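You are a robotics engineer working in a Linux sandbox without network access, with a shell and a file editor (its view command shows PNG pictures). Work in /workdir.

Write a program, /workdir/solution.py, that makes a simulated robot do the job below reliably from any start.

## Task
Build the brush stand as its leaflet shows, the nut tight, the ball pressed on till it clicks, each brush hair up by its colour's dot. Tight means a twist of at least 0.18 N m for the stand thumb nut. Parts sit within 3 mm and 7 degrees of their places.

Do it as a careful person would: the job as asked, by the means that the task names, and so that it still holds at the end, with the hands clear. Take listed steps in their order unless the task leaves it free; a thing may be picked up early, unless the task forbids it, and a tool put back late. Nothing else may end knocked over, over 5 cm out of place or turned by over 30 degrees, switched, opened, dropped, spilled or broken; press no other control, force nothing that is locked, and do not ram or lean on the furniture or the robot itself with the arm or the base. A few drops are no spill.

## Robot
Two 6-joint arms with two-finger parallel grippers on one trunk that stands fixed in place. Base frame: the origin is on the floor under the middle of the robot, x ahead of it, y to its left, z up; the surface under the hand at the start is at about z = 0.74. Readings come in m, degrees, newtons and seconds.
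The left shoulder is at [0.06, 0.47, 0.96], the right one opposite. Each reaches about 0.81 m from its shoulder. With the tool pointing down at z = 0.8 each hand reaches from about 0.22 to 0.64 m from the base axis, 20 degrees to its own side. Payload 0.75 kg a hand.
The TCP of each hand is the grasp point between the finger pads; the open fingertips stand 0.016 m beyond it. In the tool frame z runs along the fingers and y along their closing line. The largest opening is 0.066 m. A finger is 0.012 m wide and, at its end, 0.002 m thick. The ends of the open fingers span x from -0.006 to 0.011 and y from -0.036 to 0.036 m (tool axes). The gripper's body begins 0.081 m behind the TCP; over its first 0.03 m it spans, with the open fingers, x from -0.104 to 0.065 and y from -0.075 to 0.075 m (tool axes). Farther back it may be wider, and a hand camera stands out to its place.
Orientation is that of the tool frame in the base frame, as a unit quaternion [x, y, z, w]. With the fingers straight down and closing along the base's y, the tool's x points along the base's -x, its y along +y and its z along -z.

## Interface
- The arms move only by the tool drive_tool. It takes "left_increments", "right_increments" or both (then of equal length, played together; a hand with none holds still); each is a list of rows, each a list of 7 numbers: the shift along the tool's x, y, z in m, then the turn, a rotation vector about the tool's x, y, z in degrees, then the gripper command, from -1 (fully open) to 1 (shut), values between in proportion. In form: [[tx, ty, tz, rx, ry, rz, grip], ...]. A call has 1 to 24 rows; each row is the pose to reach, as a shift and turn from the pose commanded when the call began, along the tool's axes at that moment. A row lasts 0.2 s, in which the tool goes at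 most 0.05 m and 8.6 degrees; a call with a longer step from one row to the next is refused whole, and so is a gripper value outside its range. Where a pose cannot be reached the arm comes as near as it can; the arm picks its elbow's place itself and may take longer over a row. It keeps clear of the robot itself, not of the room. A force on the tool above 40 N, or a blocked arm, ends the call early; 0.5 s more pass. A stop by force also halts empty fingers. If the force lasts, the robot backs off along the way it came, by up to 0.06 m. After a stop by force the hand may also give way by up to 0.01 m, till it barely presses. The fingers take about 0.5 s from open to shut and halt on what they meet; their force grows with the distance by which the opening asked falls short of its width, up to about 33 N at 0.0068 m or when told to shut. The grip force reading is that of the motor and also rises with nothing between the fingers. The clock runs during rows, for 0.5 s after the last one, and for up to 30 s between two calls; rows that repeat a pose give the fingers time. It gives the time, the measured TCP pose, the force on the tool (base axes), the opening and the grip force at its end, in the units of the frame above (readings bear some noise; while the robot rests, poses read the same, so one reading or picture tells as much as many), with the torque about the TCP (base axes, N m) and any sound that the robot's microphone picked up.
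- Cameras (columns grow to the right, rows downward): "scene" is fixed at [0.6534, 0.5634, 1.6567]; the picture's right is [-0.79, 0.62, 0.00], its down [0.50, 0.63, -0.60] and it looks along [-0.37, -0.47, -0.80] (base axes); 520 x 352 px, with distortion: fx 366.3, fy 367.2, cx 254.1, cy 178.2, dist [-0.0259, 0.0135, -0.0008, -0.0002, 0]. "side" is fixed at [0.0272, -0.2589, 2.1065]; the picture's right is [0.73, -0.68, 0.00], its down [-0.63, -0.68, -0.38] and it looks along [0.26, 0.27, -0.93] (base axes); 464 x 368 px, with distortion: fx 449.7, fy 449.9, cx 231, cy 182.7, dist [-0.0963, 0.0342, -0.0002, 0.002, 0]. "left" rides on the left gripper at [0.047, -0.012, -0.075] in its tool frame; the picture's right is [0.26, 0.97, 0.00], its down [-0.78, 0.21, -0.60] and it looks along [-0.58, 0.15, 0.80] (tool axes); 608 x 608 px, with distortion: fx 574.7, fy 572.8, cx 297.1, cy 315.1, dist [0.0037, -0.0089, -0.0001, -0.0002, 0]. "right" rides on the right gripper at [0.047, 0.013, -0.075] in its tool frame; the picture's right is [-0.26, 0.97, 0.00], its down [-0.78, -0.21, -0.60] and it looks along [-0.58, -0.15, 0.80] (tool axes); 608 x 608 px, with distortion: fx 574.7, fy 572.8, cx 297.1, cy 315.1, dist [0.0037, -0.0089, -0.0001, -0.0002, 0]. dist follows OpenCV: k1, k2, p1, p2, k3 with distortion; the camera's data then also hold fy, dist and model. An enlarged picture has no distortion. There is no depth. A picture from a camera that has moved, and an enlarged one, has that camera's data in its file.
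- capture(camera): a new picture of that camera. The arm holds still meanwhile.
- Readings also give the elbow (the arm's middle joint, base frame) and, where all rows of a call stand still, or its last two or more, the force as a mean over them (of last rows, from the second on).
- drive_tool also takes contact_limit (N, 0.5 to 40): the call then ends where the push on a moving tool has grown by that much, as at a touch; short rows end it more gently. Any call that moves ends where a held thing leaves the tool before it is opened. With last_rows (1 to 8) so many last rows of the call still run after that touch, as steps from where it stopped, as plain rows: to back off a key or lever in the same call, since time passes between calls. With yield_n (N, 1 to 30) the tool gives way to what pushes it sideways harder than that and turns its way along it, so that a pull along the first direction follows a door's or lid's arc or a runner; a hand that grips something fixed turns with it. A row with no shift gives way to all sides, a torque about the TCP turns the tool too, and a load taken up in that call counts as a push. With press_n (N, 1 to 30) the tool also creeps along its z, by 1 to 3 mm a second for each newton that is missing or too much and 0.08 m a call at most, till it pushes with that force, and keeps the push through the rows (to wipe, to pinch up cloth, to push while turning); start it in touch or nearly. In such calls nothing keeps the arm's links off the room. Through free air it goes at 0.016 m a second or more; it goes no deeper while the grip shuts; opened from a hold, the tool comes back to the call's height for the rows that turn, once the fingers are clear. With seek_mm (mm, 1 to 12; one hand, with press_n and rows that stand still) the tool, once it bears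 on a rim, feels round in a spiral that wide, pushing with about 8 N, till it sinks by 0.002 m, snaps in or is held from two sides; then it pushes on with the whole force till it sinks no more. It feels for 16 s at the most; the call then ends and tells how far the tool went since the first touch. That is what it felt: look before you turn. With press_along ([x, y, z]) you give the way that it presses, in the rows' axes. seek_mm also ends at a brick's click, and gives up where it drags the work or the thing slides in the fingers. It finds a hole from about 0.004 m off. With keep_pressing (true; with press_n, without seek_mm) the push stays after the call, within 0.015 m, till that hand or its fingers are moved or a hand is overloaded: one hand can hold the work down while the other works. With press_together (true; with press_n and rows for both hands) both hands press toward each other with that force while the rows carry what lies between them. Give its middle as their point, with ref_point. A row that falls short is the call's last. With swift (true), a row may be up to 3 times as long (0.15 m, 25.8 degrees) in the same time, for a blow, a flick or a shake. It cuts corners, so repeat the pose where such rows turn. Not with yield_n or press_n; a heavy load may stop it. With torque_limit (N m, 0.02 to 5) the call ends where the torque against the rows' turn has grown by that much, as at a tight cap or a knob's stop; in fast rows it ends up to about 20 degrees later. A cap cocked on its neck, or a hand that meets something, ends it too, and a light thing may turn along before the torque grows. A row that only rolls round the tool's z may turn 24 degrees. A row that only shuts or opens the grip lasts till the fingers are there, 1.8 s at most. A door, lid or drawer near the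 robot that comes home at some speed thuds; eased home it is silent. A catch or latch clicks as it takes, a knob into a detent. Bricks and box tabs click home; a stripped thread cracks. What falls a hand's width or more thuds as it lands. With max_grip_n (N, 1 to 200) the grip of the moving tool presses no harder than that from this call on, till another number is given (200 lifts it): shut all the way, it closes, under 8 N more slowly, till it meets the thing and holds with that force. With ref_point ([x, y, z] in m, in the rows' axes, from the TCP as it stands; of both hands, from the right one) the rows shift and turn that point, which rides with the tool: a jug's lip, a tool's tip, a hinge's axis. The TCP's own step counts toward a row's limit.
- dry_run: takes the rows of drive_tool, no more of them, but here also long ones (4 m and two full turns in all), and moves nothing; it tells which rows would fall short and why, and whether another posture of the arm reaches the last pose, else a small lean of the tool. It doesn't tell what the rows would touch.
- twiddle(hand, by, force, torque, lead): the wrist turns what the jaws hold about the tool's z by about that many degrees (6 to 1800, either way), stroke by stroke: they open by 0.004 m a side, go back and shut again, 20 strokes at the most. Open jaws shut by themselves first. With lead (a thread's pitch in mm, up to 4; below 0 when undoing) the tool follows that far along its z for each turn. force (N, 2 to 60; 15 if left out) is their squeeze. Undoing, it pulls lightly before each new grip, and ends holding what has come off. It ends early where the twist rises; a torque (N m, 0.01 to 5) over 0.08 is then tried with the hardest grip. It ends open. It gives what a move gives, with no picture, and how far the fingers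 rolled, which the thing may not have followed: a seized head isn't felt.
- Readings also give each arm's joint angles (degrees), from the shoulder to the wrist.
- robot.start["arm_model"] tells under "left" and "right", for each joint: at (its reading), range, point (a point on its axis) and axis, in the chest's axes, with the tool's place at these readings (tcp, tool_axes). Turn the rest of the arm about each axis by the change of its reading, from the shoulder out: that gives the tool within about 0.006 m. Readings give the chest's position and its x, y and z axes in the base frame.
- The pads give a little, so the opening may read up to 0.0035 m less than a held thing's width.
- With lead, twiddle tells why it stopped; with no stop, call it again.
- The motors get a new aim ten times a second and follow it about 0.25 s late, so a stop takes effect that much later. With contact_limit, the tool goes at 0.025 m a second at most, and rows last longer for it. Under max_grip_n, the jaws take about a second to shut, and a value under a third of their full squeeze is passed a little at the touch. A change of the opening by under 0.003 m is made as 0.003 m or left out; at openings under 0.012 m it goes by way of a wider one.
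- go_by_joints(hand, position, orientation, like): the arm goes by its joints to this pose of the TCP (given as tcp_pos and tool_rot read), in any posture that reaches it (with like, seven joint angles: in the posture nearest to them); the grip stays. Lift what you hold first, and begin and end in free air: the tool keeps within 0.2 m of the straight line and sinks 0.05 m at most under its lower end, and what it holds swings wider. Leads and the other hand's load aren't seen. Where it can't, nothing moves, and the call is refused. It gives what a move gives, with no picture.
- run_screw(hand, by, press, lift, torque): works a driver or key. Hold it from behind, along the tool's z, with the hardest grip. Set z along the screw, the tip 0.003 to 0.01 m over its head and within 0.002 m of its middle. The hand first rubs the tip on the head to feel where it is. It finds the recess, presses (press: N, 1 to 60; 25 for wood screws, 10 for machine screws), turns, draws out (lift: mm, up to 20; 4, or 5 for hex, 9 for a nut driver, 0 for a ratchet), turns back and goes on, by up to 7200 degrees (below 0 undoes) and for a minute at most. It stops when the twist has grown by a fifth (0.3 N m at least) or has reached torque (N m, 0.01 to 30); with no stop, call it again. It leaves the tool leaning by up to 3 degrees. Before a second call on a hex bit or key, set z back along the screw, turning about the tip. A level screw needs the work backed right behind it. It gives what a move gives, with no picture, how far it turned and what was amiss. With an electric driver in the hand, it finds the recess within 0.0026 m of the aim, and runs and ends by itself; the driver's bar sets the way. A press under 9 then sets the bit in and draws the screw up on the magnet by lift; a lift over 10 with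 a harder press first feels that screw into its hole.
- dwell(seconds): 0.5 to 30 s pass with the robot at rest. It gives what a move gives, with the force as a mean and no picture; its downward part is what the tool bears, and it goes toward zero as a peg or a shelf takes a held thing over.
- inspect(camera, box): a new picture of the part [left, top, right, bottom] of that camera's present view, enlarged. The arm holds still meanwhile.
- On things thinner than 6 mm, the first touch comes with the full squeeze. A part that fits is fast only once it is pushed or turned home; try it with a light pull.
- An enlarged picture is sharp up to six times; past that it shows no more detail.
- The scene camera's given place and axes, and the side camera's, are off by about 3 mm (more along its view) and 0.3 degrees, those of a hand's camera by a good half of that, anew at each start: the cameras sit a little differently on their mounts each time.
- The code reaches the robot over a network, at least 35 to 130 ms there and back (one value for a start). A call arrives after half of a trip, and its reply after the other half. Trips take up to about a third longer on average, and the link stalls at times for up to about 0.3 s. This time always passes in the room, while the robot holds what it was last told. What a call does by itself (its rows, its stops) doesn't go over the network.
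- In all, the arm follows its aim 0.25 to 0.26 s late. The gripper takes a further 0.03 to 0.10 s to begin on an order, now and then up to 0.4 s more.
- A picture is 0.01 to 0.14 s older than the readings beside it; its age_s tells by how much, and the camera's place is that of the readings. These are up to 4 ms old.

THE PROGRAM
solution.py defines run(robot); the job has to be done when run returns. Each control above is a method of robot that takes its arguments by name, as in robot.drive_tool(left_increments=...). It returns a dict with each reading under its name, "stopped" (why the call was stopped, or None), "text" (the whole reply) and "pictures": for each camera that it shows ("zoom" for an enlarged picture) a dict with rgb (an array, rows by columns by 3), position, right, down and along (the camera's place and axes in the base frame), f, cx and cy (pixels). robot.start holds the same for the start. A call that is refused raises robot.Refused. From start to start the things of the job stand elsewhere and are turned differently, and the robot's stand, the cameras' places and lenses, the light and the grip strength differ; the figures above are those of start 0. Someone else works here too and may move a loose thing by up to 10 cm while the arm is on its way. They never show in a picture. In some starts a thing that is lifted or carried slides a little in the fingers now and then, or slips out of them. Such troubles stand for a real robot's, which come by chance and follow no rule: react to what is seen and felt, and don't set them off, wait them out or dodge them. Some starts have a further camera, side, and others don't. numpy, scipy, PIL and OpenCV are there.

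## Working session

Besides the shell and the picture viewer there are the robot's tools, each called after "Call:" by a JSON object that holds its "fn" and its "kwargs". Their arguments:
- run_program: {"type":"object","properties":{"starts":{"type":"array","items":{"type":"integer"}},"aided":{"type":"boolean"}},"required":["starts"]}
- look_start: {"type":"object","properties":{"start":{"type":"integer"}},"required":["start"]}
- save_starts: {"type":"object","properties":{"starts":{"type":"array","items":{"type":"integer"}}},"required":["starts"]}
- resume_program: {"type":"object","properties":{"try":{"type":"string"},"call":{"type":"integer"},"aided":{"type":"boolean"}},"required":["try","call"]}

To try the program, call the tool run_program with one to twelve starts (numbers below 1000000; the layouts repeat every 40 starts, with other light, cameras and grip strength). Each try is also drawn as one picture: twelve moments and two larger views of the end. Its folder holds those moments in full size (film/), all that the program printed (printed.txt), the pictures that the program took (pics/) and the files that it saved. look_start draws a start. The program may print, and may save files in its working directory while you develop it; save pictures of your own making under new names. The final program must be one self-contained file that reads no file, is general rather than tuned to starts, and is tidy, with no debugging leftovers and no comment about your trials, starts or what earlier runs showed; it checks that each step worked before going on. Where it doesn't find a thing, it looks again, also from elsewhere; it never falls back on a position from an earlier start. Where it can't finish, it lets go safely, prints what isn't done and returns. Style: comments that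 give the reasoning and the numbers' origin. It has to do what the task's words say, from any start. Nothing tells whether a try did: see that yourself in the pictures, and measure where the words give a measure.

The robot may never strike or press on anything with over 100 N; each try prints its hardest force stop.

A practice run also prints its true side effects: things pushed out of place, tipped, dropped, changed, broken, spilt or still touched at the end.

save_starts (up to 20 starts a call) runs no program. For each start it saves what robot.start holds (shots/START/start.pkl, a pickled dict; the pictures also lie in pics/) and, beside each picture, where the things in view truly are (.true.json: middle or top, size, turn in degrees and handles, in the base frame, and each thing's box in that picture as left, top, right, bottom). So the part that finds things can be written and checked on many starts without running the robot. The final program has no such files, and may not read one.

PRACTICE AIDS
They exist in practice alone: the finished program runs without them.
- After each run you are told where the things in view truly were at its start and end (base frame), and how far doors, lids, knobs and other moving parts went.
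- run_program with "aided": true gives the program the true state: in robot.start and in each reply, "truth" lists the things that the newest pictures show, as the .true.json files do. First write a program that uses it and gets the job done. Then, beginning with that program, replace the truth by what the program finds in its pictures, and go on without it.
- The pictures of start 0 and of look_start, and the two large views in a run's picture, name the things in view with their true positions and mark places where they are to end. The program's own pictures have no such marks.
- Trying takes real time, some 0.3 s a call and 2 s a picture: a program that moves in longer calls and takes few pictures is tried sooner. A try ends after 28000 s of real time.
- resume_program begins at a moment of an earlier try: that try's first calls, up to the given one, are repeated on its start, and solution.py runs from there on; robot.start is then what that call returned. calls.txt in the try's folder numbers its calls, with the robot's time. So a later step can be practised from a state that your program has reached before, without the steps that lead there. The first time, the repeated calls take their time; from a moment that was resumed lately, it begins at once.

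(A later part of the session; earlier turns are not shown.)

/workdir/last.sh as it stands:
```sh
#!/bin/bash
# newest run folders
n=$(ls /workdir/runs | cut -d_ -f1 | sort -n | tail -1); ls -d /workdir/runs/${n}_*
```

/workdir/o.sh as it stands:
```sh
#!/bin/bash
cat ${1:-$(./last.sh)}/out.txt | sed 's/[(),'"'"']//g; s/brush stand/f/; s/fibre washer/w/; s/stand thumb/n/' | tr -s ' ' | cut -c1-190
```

Call:
{"fn": "run_program", "kwargs": {"starts": [80,81,82,83,84,85,86,87,88,89,93,94], "aided": true}}

```text
start 80: the program did not end by itself; ended at 100 s after 65 calls; force stops 0; side effects: none; picture: runs/041_start80/film.png
truly, at the start (base frame, m): brush stand foot middle [0.472, 0.039, 0.825], turned -89.0 degrees; drip dish middle [0.373, 0.189, 0.76], turned 91.0 degrees; short sleeve middle [0.62, 0.163, 0.752], turned 92.0 degrees; socket disc middle [0.31, 0.404, 0.763], turned -130.0 degrees; long sleeve middle [0.587, 0.251, 0.769], turned -87.0 degrees; guide disc middle [0.467, 0.333, 0.761], turned 151.0 degrees; fibre washer middle [0.331, 0.082, 0.761], turned -89.0 degrees; red-handled brush middle [0.477, -0.187, 0.847], turned -89.0 degrees; orange-handled brush middle [0.388, -0.247, 0.847], turned -89.0 degrees; yellow-handled brush middle [0.476, -0.3, 0.847], turned -89.0 degrees; green-handled brush middle [0.386, -0.135, 0.847], turned -89.0 degrees; blue-handled brush middle [0.388, -0.299, 0.847], turned -89.0 degrees; purple-handled brush middle [0.476, -0.134, 0.847], turned -89.0 degrees; black-handled brush middle [0.387, -0.191, 0.847], turned -89.0 degrees; white-handled brush middle [0.475, -0.244, 0.847], turned -89.0 degrees; stand thumb nut middle [0.332, 0.017, 0.759], turned -89.0 degrees
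truly, at the end (base frame, m): brush stand foot middle [0.472, 0.039, 0.825], turned -89.0 degrees; drip dish middle [0.373, 0.189, 0.76], turned 91.0 degrees; short sleeve middle [0.62, 0.163, 0.752], turned 92.0 degrees; socket disc middle [0.31, 0.404, 0.763], turned -130.0 degrees; long sleeve middle [0.587, 0.251, 0.769], turned -87.0 degrees; guide disc middle [0.467, 0.333, 0.761], turned 151.0 degrees; fibre washer middle [0.331, 0.082, 0.761], turned -89.0 degrees; red-handled brush middle [0.477, -0.187, 0.847], turned -89.0 degrees; orange-handled brush middle [0.388, -0.247, 0.847], turned -89.0 degrees; yellow-handled brush middle [0.476, -0.3, 0.847], turned -89.0 degrees; green-handled brush middle [0.386, -0.135, 0.847], turned -89.0 degrees; blue-handled brush middle [0.388, -0.299, 0.847], turned -89.0 degrees; purple-handled brush middle [0.476, -0.134, 0.847], turned -89.0 degrees; black-handled brush middle [0.387, -0.191, 0.847], turned -89.0 degrees; white-handled brush middle [0.475, -0.244, 0.847], turned -89.0 degrees; stand thumb nut middle [0.332, 0.017, 0.759], turned -89.0 degrees

start 81: the program crashed; ended at 1784 s after 892 calls; force stops 0; side effects: none; picture: runs/041_start81/film.png
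truly, at the start (base frame, m): brush stand foot middle [0.467, -0.047, 0.825], turned -90.0 degrees; drip dish middle [0.362, 0.128, 0.76], turned -90.0 degrees; short sleeve middle [0.427, -0.163, 0.759], turned -91.0 degrees; socket disc middle [0.359, 0.29, 0.763], turned -170.0 degrees; long sleeve middle [0.593, 0.123, 0.769], turned -153.0 degrees; guide disc middle [0.533, 0.24, 0.761], turned 171.0 degrees; fibre washer middle [0.327, -0.002, 0.761], turned -90.0 degrees; red-handled brush middle [0.469, -0.275, 0.847], turned -90.0 degrees; orange-handled brush middle [0.379, -0.332, 0.847], turned -90.0 degrees; yellow-handled brush middle [0.467, -0.386, 0.847], turned -90.0 degrees; green-handled brush middle [0.379, -0.22, 0.847], turned -90.0 degrees; blue-handled brush middle [0.379, -0.384, 0.847], turned -90.0 degrees; purple-handled brush middle [0.469, -0.22, 0.847], turned -90.0 degrees; black-handled brush middle [0.379, -0.276, 0.847], turned -90.0 degrees; white-handled brush middle [0.467, -0.33, 0.847], turned -90.0 degrees; stand thumb nut middle [0.327, -0.067, 0.759], turned -90.0 degrees
truly, at the end (base frame, m): brush stand foot middle [0.467, -0.047, 0.825], turned -90.0 degrees; drip dish middle [0.467, -0.047, 0.774], turned 180.0 degrees; short sleeve middle [0.467, -0.047, 0.789], turned -64.0 degrees; socket disc middle [0.467, -0.047, 0.807], turned 88.0 degrees; long sleeve middle [0.467, -0.048, 0.835], turned 166.0 degrees; guide disc middle [0.467, -0.047, 0.861], turned 89.0 degrees; fibre washer middle [0.467, -0.047, 0.871], turned -74.0 degrees; red-handled brush middle [0.469, -0.276, 0.847], turned -90.0 degrees; orange-handled brush middle [0.379, -0.332, 0.847], turned -90.0 degrees; yellow-handled brush middle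 [0.467, -0.386, 0.847], turned -90.0 degrees; green-handled brush middle [0.379, -0.22, 0.847], turned -90.0 degrees; blue-handled brush middle [0.379, -0.384, 0.847], turned -90.0 degrees; purple-handled brush middle [0.469, -0.22, 0.847], turned -90.0 degrees; black-handled brush middle [0.483, -0.01, 0.894], turned -36.0 degrees; white-handled brush middle [0.467, -0.33, 0.847], turned -90.0 degrees; stand thumb nut middle [0.467, -0.047, 0.88], turned 176.0 degrees
Traceback (most recent call last):
  File "solution.py", line 2340, in run
    try: main(robot)
         ~~~~^^^^^^^
  File "solution.py", line 2439, in main
    job=Job(robot); job.build(); say('UNDONE',job.undone()); print(len(job.undone()),'undone')
                    ~~~~~~~~~^^
  File "solution.py", line 2299, in build
    self.persist(self.fit, brush, make_way, tries=3)
    ~~~~~~~~~~~~^^^^^^^^^^^^^^^^^^^^^^^^^^^^^^^^^^^^
  File "solution.py", line 2278, in persist
    step(*arguments)
    ~~~~^^^^^^^^^^^^
  File "solution.py", line 2410, in new
    if after: after(s,r,*a,**k,cpu=time.process_time()-t,n=Log.n-n,before=before)
              ~~~~~^^^^^^^^^^^^^^^^^^^^^^^^^^^^^^^^^^^^^^^^^^^^^^^^^^^^^^^^^^^^^^
  File "solution.py", line 2436, in <lambda>
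    for _n in('fit','tighten','true_up','press_ball','recover','take_stock','review'): trace(Job,_n,lambda s,r,*a,_n=_n,**k: say('DONE',_n,*[p.name for p in a]))
                                                                                                                                             ^^^^^^
AttributeError: 'bool' object has no attribute 'name'

start 82: the program crashed; ended at 1867 s after 1079 calls; force stops 0; side effects: none; picture: runs/041_start82/film.png
truly, at the start (base frame, m): brush stand foot middle [0.471, 0.104, 0.825], turned -90.0 degrees; drip dish middle [0.349, 0.284, 0.76], turned 127.0 degrees; short sleeve middle [0.494, 0.26, 0.759], turned 7.0 degrees; socket disc middle [0.431, 0.468, 0.763], turned -73.0 degrees; long sleeve middle [0.246, 0.091, 0.751], turned 88.0 degrees; guide disc middle [0.577, 0.354, 0.761], turned 175.0 degrees; fibre washer middle [0.332, 0.15, 0.761], turned -90.0 degrees; red-handled brush middle [0.472, -0.123, 0.847], turned -90.0 degrees; orange-handled brush middle [0.381, -0.18, 0.847], turned -90.0 degrees; yellow-handled brush middle [0.468, -0.235, 0.847], turned -90.0 degrees; green-handled brush middle [0.382, -0.068, 0.847], turned -90.0 degrees; blue-handled brush middle [0.381, -0.232, 0.847], turned -90.0 degrees; purple-handled brush middle [0.472, -0.069, 0.847], turned -90.0 degrees; black-handled brush middle [0.381, -0.124, 0.847], turned -90.0 degrees; white-handled brush middle [0.469, -0.179, 0.847], turned -90.0 degrees; stand thumb nut middle [0.331, 0.085, 0.759], turned -90.0 degrees
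truly, at the end (base frame, m): brush stand foot middle [0.468, 0.104, 0.825], turned -92.0 degrees; drip dish middle [0.468, 0.104, 0.774], turned 88.0 degrees; short sleeve middle [0.468, 0.103, 0.789], turned -6.0 degrees; socket disc middle [0.468, 0.104, 0.807], turned 175.0 degrees; long sleeve middle [0.468, 0.105, 0.835], turned 45.0 degrees; guide disc middle [0.468, 0.104, 0.861], turned 175.0 degrees; fibre washer middle [0.468, 0.104, 0.871], turned -120.0 degrees; red-handled brush middle [0.469, -0.122, 0.847], turned -90.0 degrees; orange-handled brush middle [0.381, -0.18, 0.847], turned -90.0 degrees; yellow-handled brush middle [0.468, -0.234, 0.847], turned -90.0 degrees; green-handled brush middle [0.377, -0.068, 0.847], turned -90.0 degrees; blue-handled brush middle [0.38, -0.232, 0.847], turned -90.0 degrees; purple-handled brush middle [0.472, -0.068, 0.847], turned -90.0 degrees; black-handled brush middle [0.488, 0.14, 0.893], turned -21.0 degrees; white-handled brush middle [0.469, -0.178, 0.847], turned -90.0 degrees; stand thumb nut middle [0.468, 0.104, 0.88], turned -177.0 degrees
Gave up: the left arm did not get there.
Traceback (most recent call last):
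  File "solution.py", line 2340, in run
    try: main(robot)
         ~~~~^^^^^^^
  File "solution.py", line 2439, in main
    job=Job(robot); job.build(); say('UNDONE',job.undone()); print(len(job.undone()),'undone')
                    ~~~~~~~~~^^
  File "solution.py", line 2299, in build
    self.persist(self.fit, brush, make_way, tries=3)
    ~~~~~~~~~~~~^^^^^^^^^^^^^^^^^^^^^^^^^^^^^^^^^^^^
  File "solution.py", line 2278, in persist
    step(*arguments)
    ~~~~^^^^^^^^^^^^
  File "solution.py", line 2410, in new
    if after: after(s,r,*a,**k,cpu=time.process_time()-t,n=Log.n-n,before=before)
              ~~~~~^^^^^^^^^^^^^^^^^^^^^^^^^^^^^^^^^^^^^^^^^^^^^^^^^^^^^^^^^^^^^^
  File "solution.py", line 2436, in <lambda>
    for _n in('fit','tighten','true_up','press_ball','recover','take_stock','review'): trace(Job,_n,lambda s,r,*a,_n=_n,**k: say('DONE',_n,*[p.name for p in a]))
                                                                                                                                             ^^^^^^
AttributeError: 'bool' object has no attribute 'name'

start 83: the program ran to its end; ended at 760 s after 335 calls; force stops 0; side effects: none; picture: runs/041_start83/film.png
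truly, at the start (base frame, m): brush stand foot middle [0.465, 0.01, 0.825], turned -90.0 degrees; drip dish middle [0.36, 0.185, 0.76], turned -90.0 degrees; short sleeve middle [0.466, 0.244, 0.759], turned -91.0 degrees; socket disc middle [0.317, 0.39, 0.763], turned 142.0 degrees; long sleeve middle [0.622, 0.241, 0.751], turned 89.0 degrees; guide disc middle [0.537, 0.332, 0.761], turned -93.0 degrees; fibre washer middle [0.325, 0.055, 0.761], turned -90.0 degrees; red-handled brush middle [0.467, -0.219, 0.847], turned -90.0 degrees; orange-handled brush middle [0.377, -0.275, 0.847], turned -90.0 degrees; yellow-handled brush middle [0.465, -0.329, 0.847], turned -90.0 degrees; green-handled brush middle [0.377, -0.163, 0.847], turned -90.0 degrees; blue-handled brush middle [0.377, -0.327, 0.847], turned -90.0 degrees; purple-handled brush middle [0.467, -0.163, 0.847], turned -90.0 degrees; black-handled brush middle [0.377, -0.219, 0.847], turned -90.0 degrees; white-handled brush middle [0.465, -0.273, 0.847], turned -90.0 degrees; stand thumb nut middle [0.325, -0.01, 0.759], turned -90.0 degrees
truly, at the end (base frame, m): brush stand foot middle [0.465, 0.01, 0.825], turned -90.0 degrees; drip dish middle [0.465, 0.009, 0.774], turned 179.0 degrees; short sleeve middle [0.465, 0.009, 0.789], turned -151.0 degrees; socket disc middle [0.465, 0.009, 0.807], turned 0.0 degrees; long sleeve middle [0.465, 0.01, 0.836], turned -156.0 degrees; guide disc middle [0.465, 0.01, 0.862], turned -180.0 degrees; fibre washer middle [0.325, 0.055, 0.761], turned -90.0 degrees; red-handled brush middle [0.467, -0.219, 0.847], turned -90.0 degrees; orange-handled brush middle [0.377, -0.275, 0.847], turned -90.0 degrees; yellow-handled brush middle [0.465,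 -0.329, 0.847], turned -90.0 degrees; green-handled brush middle [0.377, -0.163, 0.847], turned -90.0 degrees; blue-handled brush middle [0.377, -0.327, 0.847], turned -90.0 degrees; purple-handled brush middle [0.467, -0.163, 0.847], turned -90.0 degrees; black-handled brush middle [0.377, -0.219, 0.847], turned -90.0 degrees; white-handled brush middle [0.465, -0.273, 0.847], turned -90.0 degrees; stand thumb nut middle [0.325, -0.01, 0.759], turned -90.0 degrees
Gave up: no free way for the left arm.
13 undone

start 84: the program crashed; ended at 2389 s after 1239 calls; force stops 0; side effects: none; picture: runs/041_start84/film.png
truly, at the start (base frame, m): brush stand foot middle [0.465, -0.04, 0.825], turned -90.0 degrees; drip dish middle [0.36, 0.135, 0.76], turned -90.0 degrees; short sleeve middle [0.258, 0.078, 0.751], turned 87.0 degrees; socket disc middle [0.364, 0.336, 0.763], turned 146.0 degrees; long sleeve middle [0.576, -0.055, 0.769], turned -59.0 degrees; guide disc middle [0.519, 0.246, 0.761], turned 33.0 degrees; fibre washer middle [0.325, 0.005, 0.761], turned -90.0 degrees; red-handled brush middle [0.467, -0.268, 0.847], turned -90.0 degrees; orange-handled brush middle [0.377, -0.325, 0.847], turned -90.0 degrees; yellow-handled brush middle [0.464, -0.378, 0.847], turned -90.0 degrees; green-handled brush middle [0.377, -0.213, 0.847], turned -90.0 degrees; blue-handled brush middle [0.377, -0.377, 0.847], turned -90.0 degrees; purple-handled brush middle [0.467, -0.213, 0.847], turned -90.0 degrees; black-handled brush middle [0.377, -0.269, 0.847], turned -90.0 degrees; white-handled brush middle [0.465, -0.323, 0.847], turned -90.0 degrees; stand thumb nut middle [0.325, -0.06, 0.759], turned -90.0 degrees
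truly, at the end (base frame, m): brush stand foot middle [0.465, -0.041, 0.825], turned -90.0 degrees; drip dish middle [0.465, -0.04, 0.774], turned -90.0 degrees; short sleeve middle [0.465, -0.04, 0.789], turned -14.0 degrees; socket disc middle [0.465, -0.041, 0.807], turned -2.0 degrees; long sleeve middle [0.465, -0.04, 0.835], turned -61.0 degrees; guide disc middle [0.465, -0.041, 0.861], turned -92.0 degrees; fibre washer middle [0.465, -0.04, 0.871], turned -76.0 degrees; red-handled brush middle [0.467, -0.269, 0.847], turned -90.0 degrees; orange-handled brush middle [0.377, -0.326, 0.847], turned -90.0 degrees; yellow-handled brush middle [0.465, -0.379, 0.847], turned -90.0 degrees; green-handled brush middle [0.377, -0.213, 0.847], turned -90.0 degrees; blue-handled brush middle [0.377, -0.377, 0.847], turned -90.0 degrees; purple-handled brush middle [0.467, -0.213, 0.847], turned -90.0 degrees; black-handled brush middle [0.48, -0.003, 0.894], turned -24.0 degrees; white-handled brush middle [0.465, -0.323, 0.847], turned -90.0 degrees; stand thumb nut middle [0.465, -0.041, 0.88], turned 168.0 degrees
Traceback (most recent call last):
  File "solution.py", line 2340, in run
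    try: main(robot)
         ~~~~^^^^^^^
  File "solution.py", line 2439, in main
    job=Job(robot); job.build(); say('UNDONE',job.undone()); print(len(job.undone()),'undone')
                    ~~~~~~~~~^^
  File "solution.py", line 2299, in build
    self.persist(self.fit, brush, make_way, tries=3)
    ~~~~~~~~~~~~^^^^^^^^^^^^^^^^^^^^^^^^^^^^^^^^^^^^
  File "solution.py", line 2278, in persist
    step(*arguments)
    ~~~~^^^^^^^^^^^^
  File "solution.py", line 2410, in new
    if after: after(s,r,*a,**k,cpu=time.process_time()-t,n=Log.n-n,before=before)
              ~~~~~^^^^^^^^^^^^^^^^^^^^^^^^^^^^^^^^^^^^^^^^^^^^^^^^^^^^^^^^^^^^^^
  File "solution.py", line 2436, in <lambda>
    for _n in('fit','tighten','true_up','press_ball','recover','take_stock','review'): trace(Job,_n,lambda s,r,*a,_n=_n,**k: say('DONE',_n,*[p.name for p in a]))
                                                                                                                                             ^^^^^^
AttributeError: 'bool' object has no attribute 'name'

start 85: the program crashed; ended at 1572 s after 829 calls; force stops 0; side effects: none; picture: runs/041_start85/film.png
truly, at the start (base frame, m): brush stand foot middle [0.516, 0.065, 0.825], turned -89.0 degrees; drip dish middle [0.407, 0.238, 0.76], turned -89.0 degrees; short sleeve middle [0.623, -0.146, 0.759], turned 137.0 degrees; socket disc middle [0.338, 0.368, 0.763], turned 11.0 degrees; long sleeve middle [0.636, 0.217, 0.769], turned 34.0 degrees; guide disc middle [0.569, 0.391, 0.761], turned 82.0 degrees; fibre washer middle [0.375, 0.108, 0.761], turned -89.0 degrees; red-handled brush middle [0.522, -0.164, 0.847], turned -89.0 degrees; orange-handled brush middle [0.433, -0.222, 0.847],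 turned -89.0 degrees; yellow-handled brush middle [0.522, -0.274, 0.847], turned -89.0 degrees; green-handled brush middle [0.431, -0.109, 0.847], turned -89.0 degrees; blue-handled brush middle [0.434, -0.273, 0.847], turned -89.0 degrees; purple-handled brush middle [0.521, -0.108, 0.847], turned -89.0 degrees; black-handled brush middle [0.432, -0.165, 0.847], turned -89.0 degrees; white-handled brush middle [0.521, -0.218, 0.847], turned -89.0 degrees; stand thumb nut middle [0.376, 0.043, 0.759], turned -89.0 degrees
truly, at the end (base frame, m): brush stand foot middle [0.514, 0.065, 0.825], turned -91.0 degrees; drip dish middle [0.514, 0.065, 0.774], turned -92.0 degrees; short sleeve middle [0.514, 0.065, 0.789], turned 75.0 degrees; socket disc middle [0.514, 0.065, 0.807], turned -94.0 degrees; long sleeve middle [0.514, 0.065, 0.835], turned 9.0 degrees; guide disc middle [0.514, 0.065, 0.861], turned -4.0 degrees; fibre washer middle [0.514, 0.065, 0.871], turned -157.0 degrees; red-handled brush middle [0.522, -0.164, 0.847], turned -89.0 degrees; orange-handled brush middle [0.433, -0.221, 0.847], turned -89.0 degrees; yellow-handled brush middle [0.522, -0.274, 0.847], turned -89.0 degrees; green-handled brush middle [0.431, -0.109, 0.847], turned -89.0 degrees; blue-handled brush middle [0.434, -0.273, 0.847], turned -89.0 degrees; purple-handled brush middle [0.521, -0.108, 0.847], turned -89.0 degrees; black-handled brush middle [0.531, 0.101, 0.894], turned -39.0 degrees; white-handled brush middle [0.521, -0.218, 0.847], turned -89.0 degrees; stand thumb nut middle [0.514, 0.065, 0.88], turned 173.0 degrees
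Gave up: the left arm did not get there.
Gave up: no grip reaches the ball.
Traceback (most recent call last):
  File "solution.py", line 2340, in run
    try: main(robot)
         ~~~~^^^^^^^
  File "solution.py", line 2439, in main
    job=Job(robot); job.build(); say('UNDONE',job.undone()); print(len(job.undone()),'undone')
                    ~~~~~~~~~^^
  File "solution.py", line 2299, in build
    self.persist(self.fit, brush, make_way, tries=3)
    ~~~~~~~~~~~~^^^^^^^^^^^^^^^^^^^^^^^^^^^^^^^^^^^^
  File "solution.py", line 2278, in persist
    step(*arguments)
    ~~~~^^^^^^^^^^^^
  File "solution.py", line 2410, in new
    if after: after(s,r,*a,**k,cpu=time.process_time()-t,n=Log.n-n,before=before)
              ~~~~~^^^^^^^^^^^^^^^^^^^^^^^^^^^^^^^^^^^^^^^^^^^^^^^^^^^^^^^^^^^^^^
  File "solution.py", line 2436, in <lambda>
    for _n in('fit','tighten','true_up','press_ball','recover','take_stock','review'): trace(Job,_n,lambda s,r,*a,_n=_n,**k: say('DONE',_n,*[p.name for p in a]))
                                                                                                                                             ^^^^^^
AttributeError: 'bool' object has no attribute 'name'

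start 86: the program crashed; ended at 1731 s after 855 calls; force stops 0; side effects: none; picture: runs/041_start86/film.png
truly, at the start (base frame, m): brush stand foot middle [0.522, 0.105, 0.825], turned -92.0 degrees; drip dish middle [0.423, 0.284, 0.76], turned -92.0 degrees; short sleeve middle [0.52, 0.432, 0.759], turned 14.0 degrees; socket disc middle [0.421, 0.497, 0.763], turned 144.0 degrees; long sleeve middle [0.641, 0.266, 0.769], turned -103.0 degrees; guide disc middle [0.618, 0.367, 0.761], turned 164.0 degrees; fibre washer middle [0.383, 0.155, 0.761], turned -92.0 degrees; red-handled brush middle [0.517, -0.121, 0.847], turned -92.0 degrees; orange-handled brush middle [0.425, -0.177, 0.847], turned -92.0 degrees; yellow-handled brush middle [0.511, -0.234, 0.847], turned -92.0 degrees; green-handled brush middle [0.428, -0.065, 0.847], turned -92.0 degrees; blue-handled brush middle [0.423, -0.228, 0.847], turned -92.0 degrees; purple-handled brush middle [0.518, -0.068, 0.847], turned -92.0 degrees; black-handled brush middle [0.426, -0.12, 0.847], turned -92.0 degrees; white-handled brush middle [0.513, -0.177, 0.847], turned -92.0 degrees; stand thumb nut middle [0.403, 0.105, 0.759], turned -157.0 degrees
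truly, at the end (base frame, m): brush stand foot middle [0.521, 0.104, 0.825], turned -93.0 degrees; drip dish middle [0.522, 0.104, 0.774], turned -92.0 degrees; short sleeve middle [0.522, 0.103, 0.789], turned -52.0 degrees; socket disc middle [0.521, 0.105, 0.807], turned -6.0 degrees; long sleeve middle [0.522, 0.105, 0.835], turned -131.0 degrees; guide disc middle [0.521, 0.104, 0.861], turned 84.0 degrees; fibre washer middle [0.521, 0.105, 0.871], turned -132.0 degrees; red-handled brush middle [0.515, -0.121, 0.847], turned -92.0 degrees; orange-handled brush middle [0.425, -0.177, 0.847], turned -92.0 degrees; yellow-handled brush middle [0.511, -0.233, 0.847], turned -92.0 degrees; green-handled brush middle [0.428, -0.065, 0.847], turned -92.0 degrees; blue-handled brush middle [0.423, -0.229, 0.847], turned -92.0 degrees; purple-handled brush middle [0.518, -0.068, 0.847], turned -92.0 degrees; black-handled brush middle [0.54, 0.14, 0.893], turned -41.0 degrees; white-handled brush middle [0.513, -0.177, 0.847], turned -92.0 degrees; stand thumb nut middle [0.521, 0.104, 0.88], turned 123.0 degrees
Gave up: the left arm did not get there.
Gave up: no grip reaches the ball.
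Traceback (most recent call last):
  File "solution.py", line 2340, in run
    try: main(robot)
         ~~~~^^^^^^^
  File "solution.py", line 2439, in main
    job=Job(robot); job.build(); say('UNDONE',job.undone()); print(len(job.undone()),'undone')
                    ~~~~~~~~~^^
  File "solution.py", line 2299, in build
    self.persist(self.fit, brush, make_way, tries=3)
    ~~~~~~~~~~~~^^^^^^^^^^^^^^^^^^^^^^^^^^^^^^^^^^^^
  File "solution.py", line 2278, in persist
    step(*arguments)
    ~~~~^^^^^^^^^^^^
  File "solution.py", line 2410, in new
    if after: after(s,r,*a,**k,cpu=time.process_time()-t,n=Log.n-n,before=before)
              ~~~~~^^^^^^^^^^^^^^^^^^^^^^^^^^^^^^^^^^^^^^^^^^^^^^^^^^^^^^^^^^^^^^
  File "solution.py", line 2436, in <lambda>
    for _n in('fit','tighten','true_up','press_ball','recover','take_stock','review'): trace(Job,_n,lambda s,r,*a,_n=_n,**k: say('DONE',_n,*[p.name for p in a]))
                                                                                                                                             ^^^^^^
AttributeError: 'bool' object has no attribute 'name'

start 87: the program ran to its end; ended at 797 s after 358 calls; force stops 0; side effects: none; picture: runs/041_start87/film.png
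truly, at the start (base frame, m): brush stand foot middle [0.518, -0.007, 0.825], turned -90.0 degrees; drip dish middle [0.414, 0.169, 0.76], turned -90.0 degrees; short sleeve middle [0.608, -0.179, 0.759], turned 154.0 degrees; socket disc middle [0.349, 0.329, 0.763], turned 97.0 degrees; long sleeve middle [0.674, -0.115, 0.752], turned 93.0 degrees; guide disc middle [0.599, 0.308, 0.761], turned 59.0 degrees; fibre washer middle [0.378, 0.039, 0.761], turned -90.0 degrees; red-handled brush middle [0.518, -0.236, 0.847], turned -90.0 degrees; orange-handled brush middle [0.428, -0.292, 0.847], turned -91.0 degrees; yellow-handled brush middle [0.515, -0.347, 0.847], turned -90.0 degrees; green-handled brush middle [0.429, -0.179, 0.847], turned -91.0 degrees; blue-handled brush middle [0.427, -0.343, 0.847], turned -90.0 degrees; purple-handled brush middle [0.519, -0.18, 0.847], turned -90.0 degrees; black-handled brush middle [0.428, -0.235, 0.847], turned -90.0 degrees; white-handled brush middle [0.516, -0.29, 0.847], turned -90.0 degrees; stand thumb nut middle [0.378, -0.026, 0.759], turned -90.0 degrees
truly, at the end (base frame, m): brush stand foot middle [0.518, -0.007, 0.825], turned -90.0 degrees; drip dish middle [0.518, -0.007, 0.774], turned 179.0 degrees; short sleeve middle [0.519, -0.008, 0.789], turned -176.0 degrees; socket disc middle [0.518, -0.007, 0.807], turned 91.0 degrees; long sleeve middle [0.674, -0.115, 0.752], turned 93.0 degrees; guide disc middle [0.599, 0.308, 0.761], turned 59.0 degrees; fibre washer middle [0.378, 0.039, 0.761], turned -90.0 degrees; red-handled brush middle [0.518, -0.236, 0.847], turned -90.0 degrees; orange-handled brush middle [0.428, -0.292, 0.847], turned -91.0 degrees; yellow-handled brush middle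 [0.515, -0.346, 0.847], turned -90.0 degrees; green-handled brush middle [0.429, -0.179, 0.847], turned -91.0 degrees; blue-handled brush middle [0.427, -0.343, 0.847], turned -90.0 degrees; purple-handled brush middle [0.519, -0.18, 0.847], turned -90.0 degrees; black-handled brush middle [0.428, -0.235, 0.847], turned -90.0 degrees; white-handled brush middle [0.516, -0.29, 0.847], turned -90.0 degrees; stand thumb nut middle [0.378, -0.026, 0.759], turned -90.0 degrees
Gave up: no grip reaches the long sleeve.
15 undone

start 88: the program ran to its end; ended at 719 s after 312 calls; force stops 0; side effects: none; picture: runs/041_start88/film.png
truly, at the start (base frame, m): brush stand foot middle [0.46, 0.153, 0.825], turned -91.0 degrees; drip dish middle [0.359, 0.33, 0.76], turned -91.0 degrees; short sleeve middle [0.589, 0.123, 0.759], turned 11.0 degrees; socket disc middle [0.329, 0.504, 0.763], turned -120.0 degrees; long sleeve middle [0.573, 0.042, 0.769], turned -82.0 degrees; guide disc middle [0.532, 0.412, 0.761], turned -109.0 degrees; fibre washer middle [0.321, 0.201, 0.761], turned -91.0 degrees; red-handled brush middle [0.458, -0.076, 0.847], turned -91.0 degrees; orange-handled brush middle [0.367, -0.13, 0.847], turned -91.0 degrees; yellow-handled brush middle [0.454, -0.186, 0.847], turned -91.0 degrees; green-handled brush middle [0.369, -0.018, 0.847], turned -91.0 degrees; blue-handled brush middle [0.366, -0.182, 0.847], turned -91.0 degrees; purple-handled brush middle [0.459, -0.02, 0.847], turned -91.0 degrees; black-handled brush middle [0.368, -0.074, 0.847], turned -91.0 degrees; white-handled brush middle [0.455, -0.13, 0.847], turned -91.0 degrees; stand thumb nut middle [0.342, 0.246, 0.759], turned 177.0 degrees
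truly, at the end (base frame, m): brush stand foot middle [0.46, 0.153, 0.825], turned -91.0 degrees; drip dish middle [0.461, 0.153, 0.774], turned -92.0 degrees; short sleeve middle [0.461, 0.152, 0.789], turned -40.0 degrees; socket disc middle [0.46, 0.153, 0.807], turned -91.0 degrees; long sleeve middle [0.494, -0.009, 0.769], turned -81.0 degrees; guide disc middle [0.532, 0.412, 0.761], turned -109.0 degrees; fibre washer middle [0.321, 0.201, 0.761], turned -91.0 degrees; red-handled brush middle [0.458, -0.076, 0.847], turned -91.0 degrees; orange-handled brush middle [0.367, -0.13, 0.847], turned -91.0 degrees; yellow-handled brush middle [0.454, -0.186, 0.847], turned -91.0 degrees; green-handled brush middle [0.369, -0.018, 0.847], turned -91.0 degrees; blue-handled brush middle [0.366, -0.182, 0.847], turned -91.0 degrees; purple-handled brush middle [0.459, -0.02, 0.847], turned -91.0 degrees; black-handled brush middle [0.368, -0.074, 0.847], turned -91.0 degrees; white-handled brush middle [0.455, -0.13, 0.847], turned -91.0 degrees; stand thumb nut middle [0.342, 0.246, 0.759], turned 177.0 degrees
Gave up: no grip reaches the long sleeve.
15 undone

start 89: the program ran to its end; ended at 873 s after 366 calls; force stops 0; side effects: none; picture: runs/041_start89/film.png
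truly, at the start (base frame, m): brush stand foot middle [0.466, 0.046, 0.825], turned -91.0 degrees; drip dish middle [0.363, 0.222, 0.76], turned -91.0 degrees; short sleeve middle [0.27, 0.231, 0.751], turned -91.0 degrees; socket disc middle [0.308, 0.361, 0.763], turned -113.0 degrees; long sleeve middle [0.494, 0.264, 0.769], turned 125.0 degrees; guide disc middle [0.548, 0.366, 0.761], turned 112.0 degrees; fibre washer middle [0.326, 0.093, 0.761], turned -91.0 degrees; red-handled brush middle [0.466, -0.181, 0.847], turned -91.0 degrees; orange-handled brush middle [0.375, -0.238, 0.847], turned -91.0 degrees; yellow-handled brush middle [0.463, -0.293, 0.847], turned -91.0 degrees; green-handled brush middle [0.376, -0.126, 0.847], turned -91.0 degrees; blue-handled brush middle [0.374, -0.29, 0.847], turned -91.0 degrees; purple-handled brush middle [0.466, -0.127, 0.847], turned -91.0 degrees; black-handled brush middle [0.375, -0.182, 0.847], turned -91.0 degrees; white-handled brush middle [0.463, -0.237, 0.847], turned -91.0 degrees; stand thumb nut middle [0.349, 0.021, 0.759], turned 59.0 degrees
truly, at the end (base frame, m): brush stand foot middle [0.466, 0.046, 0.825], turned -91.0 degrees; drip dish middle [0.466, 0.046, 0.774], turned -91.0 degrees; short sleeve middle [0.27, 0.231, 0.751], turned -91.0 degrees; socket disc middle [0.308, 0.361, 0.763], turned -113.0 degrees; long sleeve middle [0.46, 0.32, 0.769], turned 124.0 degrees; guide disc middle [0.548, 0.366, 0.761], turned 112.0 degrees; fibre washer middle [0.326, 0.093, 0.761], turned -91.0 degrees; red-handled brush middle [0.466, -0.181, 0.847], turned -91.0 degrees; orange-handled brush middle [0.375, -0.238, 0.847], turned -91.0 degrees; yellow-handled brush middle [0.462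, -0.293, 0.847], turned -91.0 degrees; green-handled brush middle [0.376, -0.126, 0.847], turned -91.0 degrees; blue-handled brush middle [0.374, -0.29, 0.847], turned -91.0 degrees; purple-handled brush middle [0.466, -0.127, 0.847], turned -91.0 degrees; black-handled brush middle [0.375, -0.182, 0.847], turned -91.0 degrees; white-handled brush middle [0.463, -0.237, 0.847], turned -91.0 degrees; stand thumb nut middle [0.349, 0.021, 0.759], turned 59.0 degrees
Gave up: no grip reaches the short sleeve.
17 undone

start 93: the program crashed; ended at 1610 s after 860 calls; force stops 0; side effects: none; picture: runs/041_start93/film.png
truly, at the start (base frame, m): brush stand foot middle [0.513, 0.041, 0.825], turned -90.0 degrees; drip dish middle [0.408, 0.216, 0.76], turned -90.0 degrees; short sleeve middle [0.457, 0.299, 0.759], turned 91.0 degrees; socket disc middle [0.366, 0.445, 0.763], turned -35.0 degrees; long sleeve middle [0.366, 0.122, 0.769], turned -12.0 degrees; guide disc middle [0.59, 0.27, 0.761], turned 134.0 degrees; fibre washer middle [0.373, 0.085, 0.761], turned -90.0 degrees; red-handled brush middle [0.516, -0.186, 0.847], turned -90.0 degrees; orange-handled brush middle [0.426, -0.245, 0.847], turned -90.0 degrees; yellow-handled brush middle [0.513, -0.298, 0.847], turned -90.0 degrees; green-handled brush middle [0.425, -0.132, 0.847], turned -90.0 degrees; blue-handled brush middle [0.426, -0.296, 0.847], turned -90.0 degrees; purple-handled brush middle [0.516, -0.132, 0.847], turned -90.0 degrees; black-handled brush middle [0.425, -0.188, 0.847], turned -90.0 degrees; white-handled brush middle [0.514, -0.242, 0.847], turned -90.0 degrees; stand thumb nut middle [0.381, 0.029, 0.759], turned 73.0 degrees
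truly, at the end (base frame, m): brush stand foot middle [0.507, 0.043, 0.825], turned -91.0 degrees; drip dish middle [0.507, 0.043, 0.774], turned 177.0 degrees; socket disc middle [0.507, 0.044, 0.807], turned 180.0 degrees; long sleeve middle [0.506, 0.044, 0.836], turned 16.0 degrees; guide disc middle [0.507, 0.043, 0.861], turned 91.0 degrees; fibre washer middle [0.507, 0.044, 0.872], turned -144.0 degrees; red-handled brush middle [0.513, -0.186, 0.847], turned -90.0 degrees; orange-handled brush middle [0.425, -0.244, 0.847], turned -90.0 degrees; yellow-handled brush middle [0.513, -0.298, 0.847], turned -90.0 degrees; green-handled brush middle [0.425, -0.132, 0.847], turned -90.0 degrees; blue-handled brush middle [0.425, -0.296, 0.847], turned -90.0 degrees; purple-handled brush middle [0.515, -0.132, 0.847], turned -90.0 degrees; black-handled brush middle [0.522, 0.081, 0.894], turned -20.0 degrees; white-handled brush middle [0.513, -0.242, 0.847], turned -90.0 degrees; stand thumb nut middle [0.507, 0.043, 0.88], turned 86.0 degrees; ball knob middle [0.507, 0.043, 0.9], turned -121.0 degrees
Gave up: stopped in row 8 (left hand): the held thing left the tool; the commanded pose is now the measured one.
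Traceback (most recent call last):
  File "solution.py", line 2340, in run
    try: main(robot)
         ~~~~^^^^^^^
  File "solution.py", line 2439, in main
    job=Job(robot); job.build(); say('UNDONE',job.undone()); print(len(job.undone()),'undone')
                    ~~~~~~~~~^^
  File "solution.py", line 2299, in build
    self.persist(self.fit, brush, make_way, tries=3)
    ~~~~~~~~~~~~^^^^^^^^^^^^^^^^^^^^^^^^^^^^^^^^^^^^
  File "solution.py", line 2278, in persist
    step(*arguments)
    ~~~~^^^^^^^^^^^^
  File "solution.py", line 2410, in new
    if after: after(s,r,*a,**k,cpu=time.process_time()-t,n=Log.n-n,before=before)
              ~~~~~^^^^^^^^^^^^^^^^^^^^^^^^^^^^^^^^^^^^^^^^^^^^^^^^^^^^^^^^^^^^^^
  File "solution.py", line 2436, in <lambda>
    for _n in('fit','tighten','true_up','press_ball','recover','take_stock','review'): trace(Job,_n,lambda s,r,*a,_n=_n,**k: say('DONE',_n,*[p.name for p in a]))
                                                                                                                                             ^^^^^^
AttributeError: 'bool' object has no attribute 'name'

start 94: the program crashed; ended at 2467 s after 1211 calls; force stops 0; side effects: none; picture: runs/041_start94/film.png
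truly, at the start (base frame, m): brush stand foot middle [0.565, 0.055, 0.825], turned -89.0 degrees; drip dish middle [0.456, 0.227, 0.76], turned -89.0 degrees; short sleeve middle [0.531, -0.058, 0.759], turned 27.0 degrees; socket disc middle [0.492, 0.46, 0.762], turned -134.0 degrees; long sleeve middle [0.639, 0.161, 0.769], turned -134.0 degrees; guide disc middle [0.627, 0.305, 0.761], turned 38.0 degrees; fibre washer middle [0.424, 0.097, 0.761], turned -89.0 degrees; red-handled brush middle [0.572, -0.172, 0.847], turned -89.0 degrees; orange-handled brush middle [0.483, -0.232, 0.847], turned -89.0 degrees; yellow-handled brush middle [0.572, -0.284, 0.847], turned -89.0 degrees; green-handled brush middle [0.48, -0.12, 0.847], turned -89.0 degrees; blue-handled brush middle [0.484, -0.284, 0.847], turned -89.0 degrees; purple-handled brush middle [0.571, -0.118, 0.847], turned -89.0 degrees; black-handled brush middle [0.482, -0.176, 0.847], turned -89.0 degrees; white-handled brush middle [0.571, -0.228, 0.847], turned -89.0 degrees; stand thumb nut middle [0.425, 0.032, 0.759], turned -89.0 degrees
truly, at the end (base frame, m): brush stand foot middle [0.565, 0.055, 0.825], turned -90.0 degrees; drip dish middle [0.564, 0.055, 0.774], turned -179.0 degrees; short sleeve middle [0.564, 0.054, 0.789], turned 46.0 degrees; socket disc middle [0.565, 0.055, 0.807], turned 90.0 degrees; long sleeve middle [0.564, 0.054, 0.835], turned -144.0 degrees; guide disc middle [0.565, 0.055, 0.861], turned 1.0 degrees; fibre washer middle [0.564, 0.055, 0.871], turned -153.0 degrees; red-handled brush middle [0.57, -0.172, 0.847], turned -89.0 degrees; orange-handled brush middle [0.483, -0.232, 0.847], turned -89.0 degrees; yellow-handled brush middle [0.572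, -0.284, 0.847], turned -89.0 degrees; green-handled brush middle [0.48, -0.12, 0.847], turned -89.0 degrees; blue-handled brush middle [0.484, -0.284, 0.847], turned -89.0 degrees; purple-handled brush middle [0.57, -0.118, 0.847], turned -89.0 degrees; black-handled brush middle [0.447, 0.055, 0.757], turned 141.0 degrees; white-handled brush middle [0.571, -0.228, 0.847], turned -89.0 degrees; stand thumb nut middle [0.565, 0.055, 0.88], turned -119.0 degrees
Traceback (most recent call last):
  File "solution.py", line 2340, in run
    try: main(robot)
         ~~~~^^^^^^^
  File "solution.py", line 2439, in main
    job=Job(robot); job.build(); say('UNDONE',job.undone()); print(len(job.undone()),'undone')
                    ~~~~~~~~~^^
  File "solution.py", line 2299, in build
    self.persist(self.fit, brush, make_way, tries=3)
    ~~~~~~~~~~~~^^^^^^^^^^^^^^^^^^^^^^^^^^^^^^^^^^^^
  File "solution.py", line 2278, in persist
    step(*arguments)
    ~~~~^^^^^^^^^^^^
  File "solution.py", line 2410, in new
    if after: after(s,r,*a,**k,cpu=time.process_time()-t,n=Log.n-n,before=before)
              ~~~~~^^^^^^^^^^^^^^^^^^^^^^^^^^^^^^^^^^^^^^^^^^^^^^^^^^^^^^^^^^^^^^
  File "solution.py", line 2436, in <lambda>
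    for _n in('fit','tighten','true_up','press_ball','recover','take_stock','review'): trace(Job,_n,lambda s,r,*a,_n=_n,**k: say('DONE',_n,*[p.name for p in a]))
                                                                                                                                             ^^^^^^
AttributeError: 'bool' object has no attribute 'name'
```

```bash
cd /workdir; sed -i "s/\*\[p.name for p in a\]))/*[p.name for p in a[:1]]))/" dev/t_dbg.py; cat > bad.sh <<'E'
#!/bin/bash
for d in "$@"; do echo "== $d"; ./o.sh $d | grep -E "TROUBLE|NO PLAN|EXCEP|REFUSED|missing \[[a-z]|False|HALT|UNDONE|SLID" | cut -c1-140; done
E
chmod +x bad.sh; ls runs/041_start80; cat runs/041_start80/printed.txt | tail -5; tail -3 runs/041_start80/calls.txt | cut -c1-200; ./bad.sh runs/041_start8[1-5]
```

```text
calls.txt
film
film.png
pics
printed.txt
solution.py
63 96.7 s drive_tool
64 96.8 s capture
65 99.6 s drive_tool
== runs/041_start81
[86] watch 0.70/138 SLID [3.2 0.2 2.3] [-0.1 1.2 -0.1] err [-0.2 0.5 0.0] lean 1 yaw 0.4/T10
[95] watch 0.69/139 SLID [ 0.1 -0.1 0.1] [-0.2 0.1 -0.1] err [-0.2 0.7 0.3] lean 0 yaw 0.6/T00
[125] confirm short sleeve False 0.85 err [164.6 286.9 20.4] lean 0/T0 cpu 2
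[136] FIND cpu 1 missing [short sleeve] [short sleeve None]
[170] confirm short sleeve False 0.83 err [164.5 287.2 20.2] lean 0/T0 cpu 2
[170] TROUBLE in locate : the short sleeve is not to be seen [0.82 0.14 0.83]
[190] confirm short sleeve False 0.51 err [-210.0 100.9 3.8] lean 90/T0 cpu 2
[287] watch 0.70/159 SLID [-0.3 0. -0.2] [0. 0. 0.1] err [-0.4 -0.5 -0.5] lean 0 yaw 0.6/T00
[296] watch 0.71/159 SLID [ 0.2 0.2 -0.1] [0. 0. 0.] err [0.3 -0.3 -0.1] lean 0 yaw 0.2/T00
[408] watch 0.63/175 SLID [ 0.2 0.2 -0.5] [0.1 0.1 0.1] err [-0.4 -0.0 0.6] lean 0 yaw 0.4/T01
== runs/041_start82
[90] watch 0.71/120 SLID [-0.5 0.4 0.4] [ 0. -0.4 0.1] err [-0.2 -0.6 0.1] lean 1 yaw 0.6/T00
[95] watch 0.72/120 SLID [-0.1 0.2 -0.1] [ 0.1 0. -0. ] err [-1.1 0.0 -0.7] lean 0 yaw 0.5/T10
[188] watch 0.64/145 SLID [-0.4 0. 0.1] [ 0. -0.2 0.1] err [-0.5 0.2 -0.2] lean 0 yaw 0.5/T00
[214] confirm long sleeve False 0.26 err [-32.4 51.6 1.9] lean 90/T90 cpu 2
[231] PLAN long sleeve left slant 60 strain 0.1 0.0 crowd 0.0 0.0 HALT [0.367 0.054] lean 0 cpu 8
[309] watch 0.58/178 SLID [-0.6 0.4 -0.1] [ 0.1 -0.1 -0. ] err [-0.4 -0.5 0.3] lean 0 yaw 0.7/T00
[318] watch 0.60/177 SLID [-0. -0.2 -0. ] [-0.2 -0.3 -0.1] err [-0.8 -0.3 0.3] lean 0 yaw 0.5/T00
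[347] watch 0.92/57 SLID [-1.7 0.3 0.1] [-0.2 0.1 0.2] err [-0.0 -0.2 -0.5] lean 1/T0
[703] TROUBLE in travel : the left arm did not get there []
[713] PLAN ball left slant 40 shallow strain 1.0 0.3 crowd 0.7 0.0 HALT [0.382 0.024] lean 0 cpu 2
[724] TROUBLE in travel : no free way for the left arm []
[729] watch 0.49/113 SLID [ 3.1 -0.3 -8.4] [ 1.4 55.5 -2.9] lean 55 at [-161 87 42]
[729] TROUBLE in hover : the ball has swivelled in the fingers [0.48 0.49 0.43]
[743] PLAN ball left slant 10 strain 0.1 0.0 crowd 0.0 0.0 HALT [ 0.307 -0.006] lean 0 cpu 2
[799] lower False 7 calls 6.2 [-1. -1.3]
[817] lower False 7 calls 7.2 [ 0.5 -3.2]
[819] watch 0.66/95 SLID [ 6.8 -3. -4.3] [-0.8 46.3 1.4] lean 47 at [-3 -3 165]
[819] TROUBLE in hover : the ball has swivelled in the fingers [0.34 0.66 0.35]
[825] watch 0.96/53 SLID [-7.3 4. 5.4] [ 0. -29.9 0.3] lean 20 at [-155 -212 48]
[825] TROUBLE in hover : the ball has swivelled in the fingers [0.45 0.28 0.25]
[864] confirm ball False 0.34 lean 105 at [-264 448 -6] cpu 2
[874] FIND cpu 1 missing [ball] [ball None]
[909] PLAN ball right slant 40 strain 0.3 0.3 crowd 0.7 0.0 HALT [0.375 0.024] lean 0 cpu 3
[913] TROUBLE in approach : the ball has been moved [0.54 0.54]
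[925] PLAN ball right slant -50 strain 1.3 0.3 crowd 0.0 0.0 HALT [ 0.301 -0.186] lean 0 cpu 2
[937] watch 0.92/61 SLID [-2.7 -1.8 -9.8] [ 4.3 -56.8 9.5] lean 57 at [-160 -301 43]
[937] TROUBLE in hover : the ball has swivelled in the fingers [0.78 0.69 0.6]
[962] PLAN ball right slant 50 shallow strain 1.6 0.2 crowd 1.0 0.0 HALT [ 0.301 -0.186] lean 0 cpu 9
== runs/041_start83
[85] watch 0.71/126 SLID [-0.3 -0.1 0.1] [-0.5 -0.2 -0.5] err [0.1 -0.2 -0.4] lean 0 yaw 0.7/T0-1
[273] watch 0.51/190 SLID [ 0.2 0.1 -0.9] [0.3 0.2 0.7] err [-0.2 0.2 0.0] lean 0 yaw -0.8/T0-1
[286] watch 0.56/189 SLID [ 0.1 -0.2 0.1] [-0. -0. -0.] err [-0.3 0.2 0.2] lean 0 yaw 0.4/T01
[297] TROUBLE in travel : no free way for the left arm []
[299] TROUBLE in travel : no free way for the left arm []
[327] FIND cpu 7 missing [ball] []
[327] TROUBLE in travel : no free way for the left arm []
[329] TROUBLE in travel : no free way for the left arm []
[331] TROUBLE in travel : no free way for the left arm []
[333] TROUBLE in travel : no free way for the left arm []
[335] UNDONE [the washer is not in its place the thumb nut is not in its place the ball is not in its place the white brush is not in its pl
== runs/041_start84
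[139] watch 0.74/94 SLID [ 3.8 -0.4 0.7] [ 0.1 12.7 -0.5] err [-0.4 0.3 -0.2] lean 12/T172
[139] TROUBLE in hover : the short sleeve has swivelled in the fingers [0.24 0.21 0.22]
[147] watch 0.73/94 SLID [-0.2 0.3 0.5] [-0. 0. 0.1] err [1.6 -0.6 -1.0] lean 0/T175
[306] watch 0.64/204 SLID [ 2.5 -0.6 2.5] [ 1.2 -0.9 1.8] err [-1.2 0.7 1.3] lean 1 yaw -2.7/T1-3
[315] watch 0.63/204 SLID [-0.2 0.1 0.6] [0.3 0.1 0.6] err [-0.4 0.5 0.6] lean 0 yaw -0.7/T00
[744] PLAN ball left slant 40 shallow strain 0.3 0.2 crowd 2.0 0.0 HALT [ 0.302 -0.133] lean 0 cpu 7
[782] PLAN ball right slant 50 strain 1.2 0.2 crowd 0.6 0.0 HALT [ 0.302 -0.043] lean 0 cpu 5
[814] PLAN ball right slant 20 strain 0.7 0.0 crowd 0.0 0.0 HALT [ 0.302 -0.043] lean 0 cpu 4
[873] lower False 7 calls 8.2 [ 1.1 -0.2]
[875] TROUBLE in hover : the ball has swivelled in the fingers [0.49 0.3 0.39]
[897] lower False 7 calls 1.5 [-85.7 120.4]
[904] TROUBLE in hover : the ball has swivelled in the fingers [0.86]
[949] lower False 7 calls 8.7 [ 2. -0.4]
[951] watch 0.73/66 SLID [ 3.1 0.2 -1.9] [-0.2 18.5 1.4] lean 18 at [0 -1 167]
[951] TROUBLE in hover : the ball has swivelled in the fingers [0.52 0.39 0.36]
[1000] FIND cpu 5 missing [ball] []
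[1007] PLAN ball right slant 30 strain 0.8 0.0 crowd 0.0 0.0 HALT [0.378 0.077] lean 0 cpu 2
[1021] watch 0.50/112 SLID [ 3.1 0.8 -10.7] [-1.5 68. 2.6] lean 68 at [-86 121 41]
[1021] TROUBLE in hover : the ball has swivelled in the fingers [0.37 0.46 0.5]
[1027] watch 0.70/120 SLID [ 5.3 -3.6 4.6] [ 0.3 -27.1 2. ] lean 21 at [-160 -4 38]
[1027] TROUBLE in hover : the ball has swivelled in the fingers [0.43 0.44 0.42]
[1040] PLAN ball right slant 40 strain 0.2 0.2 crowd 0.0 0.0 HALT [0.378 0.077] lean 0 cpu 2
[1052] watch 0.49/114 SLID [ 4.1 0.1 -10.1] [ 1.8 58.8 -3.1] lean 58 at [-89 123 45]
[1052] TROUBLE in hover : the ball has swivelled in the fingers [0.41 0.46 0.49]
[1062] watch 0.54/114 SLID [ 0.4 -0.9 -0.1] [-0.1 2.5 -2.9] lean 73 at [-171 7 14]
[1065] watch 0.55/112 SLID [-0.1 0.1 0.6] [ 0. 0.3 -0.1] lean 70 at [-171 7 16]
[1080] PLAN ball left slant 130 strain 0.5 0.2 crowd 0.0 0.0 HALT [0.303 0.058] lean 76 cpu 15
[1113] PLAN ball right slant 30 strain 0.4 0.0 crowd 0.0 0.0 HALT [0.378 0.077] lean 0 cpu 2
== runs/041_start85
[157] watch 0.83/83 SLID [-1.7 0.1 1.3] [-0. -5.2 -0.6] err [-0.0 -0.2 0.6] lean 5/T5
[208] watch 0.70/161 SLID [-0.2 0.2 0.1] [ 0. -0. -0.] err [-0.4 -0.5 0.1] lean 1 yaw 1.4/T11
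[213] watch 0.72/161 SLID [-0.1 -0.1 -0.2] [-0.1 -0. -0. ] err [0.2 -0.2 0.3] lean 0 yaw 1.3/T01
[302] watch 0.57/170 SLID [-0.3 -0.1 -0.1] [ 0.5 -0.1 0.8] err [-0.7 -0.2 -0.2] lean 0 yaw 0.7/T01
[307] watch 0.56/170 SLID [-0. 0.1 0. ] [-0. 0.3 -0. ] err [-0.2 -0.7 0.5] lean 0 yaw 1.4/T02
[704] TROUBLE in travel : the left arm did not get there []
[716] NO PLAN ball cpu 1
[716] NO PLAN ball cpu 1
[716] TROUBLE in fit : no grip reaches the ball []
[725] NO PLAN ball cpu 1
[725] NO PLAN ball cpu 1
[725] TROUBLE in fit : no grip reaches the ball []
[762] NO PLAN ball cpu 1
[762] NO PLAN ball cpu 1
[762] TROUBLE in fit : no grip reaches the ball []
[771] NO PLAN ball cpu 1
[771] NO PLAN ball cpu 1
[771] TROUBLE in fit : no grip reaches the ball []
[780] NO PLAN ball cpu 1
[780] NO PLAN ball cpu 1
[780] TROUBLE in fit : no grip reaches the ball []
[788] NO PLAN ball cpu 1
[788] NO PLAN ball cpu 1
[788] TROUBLE in fit : no grip reaches the ball []
```

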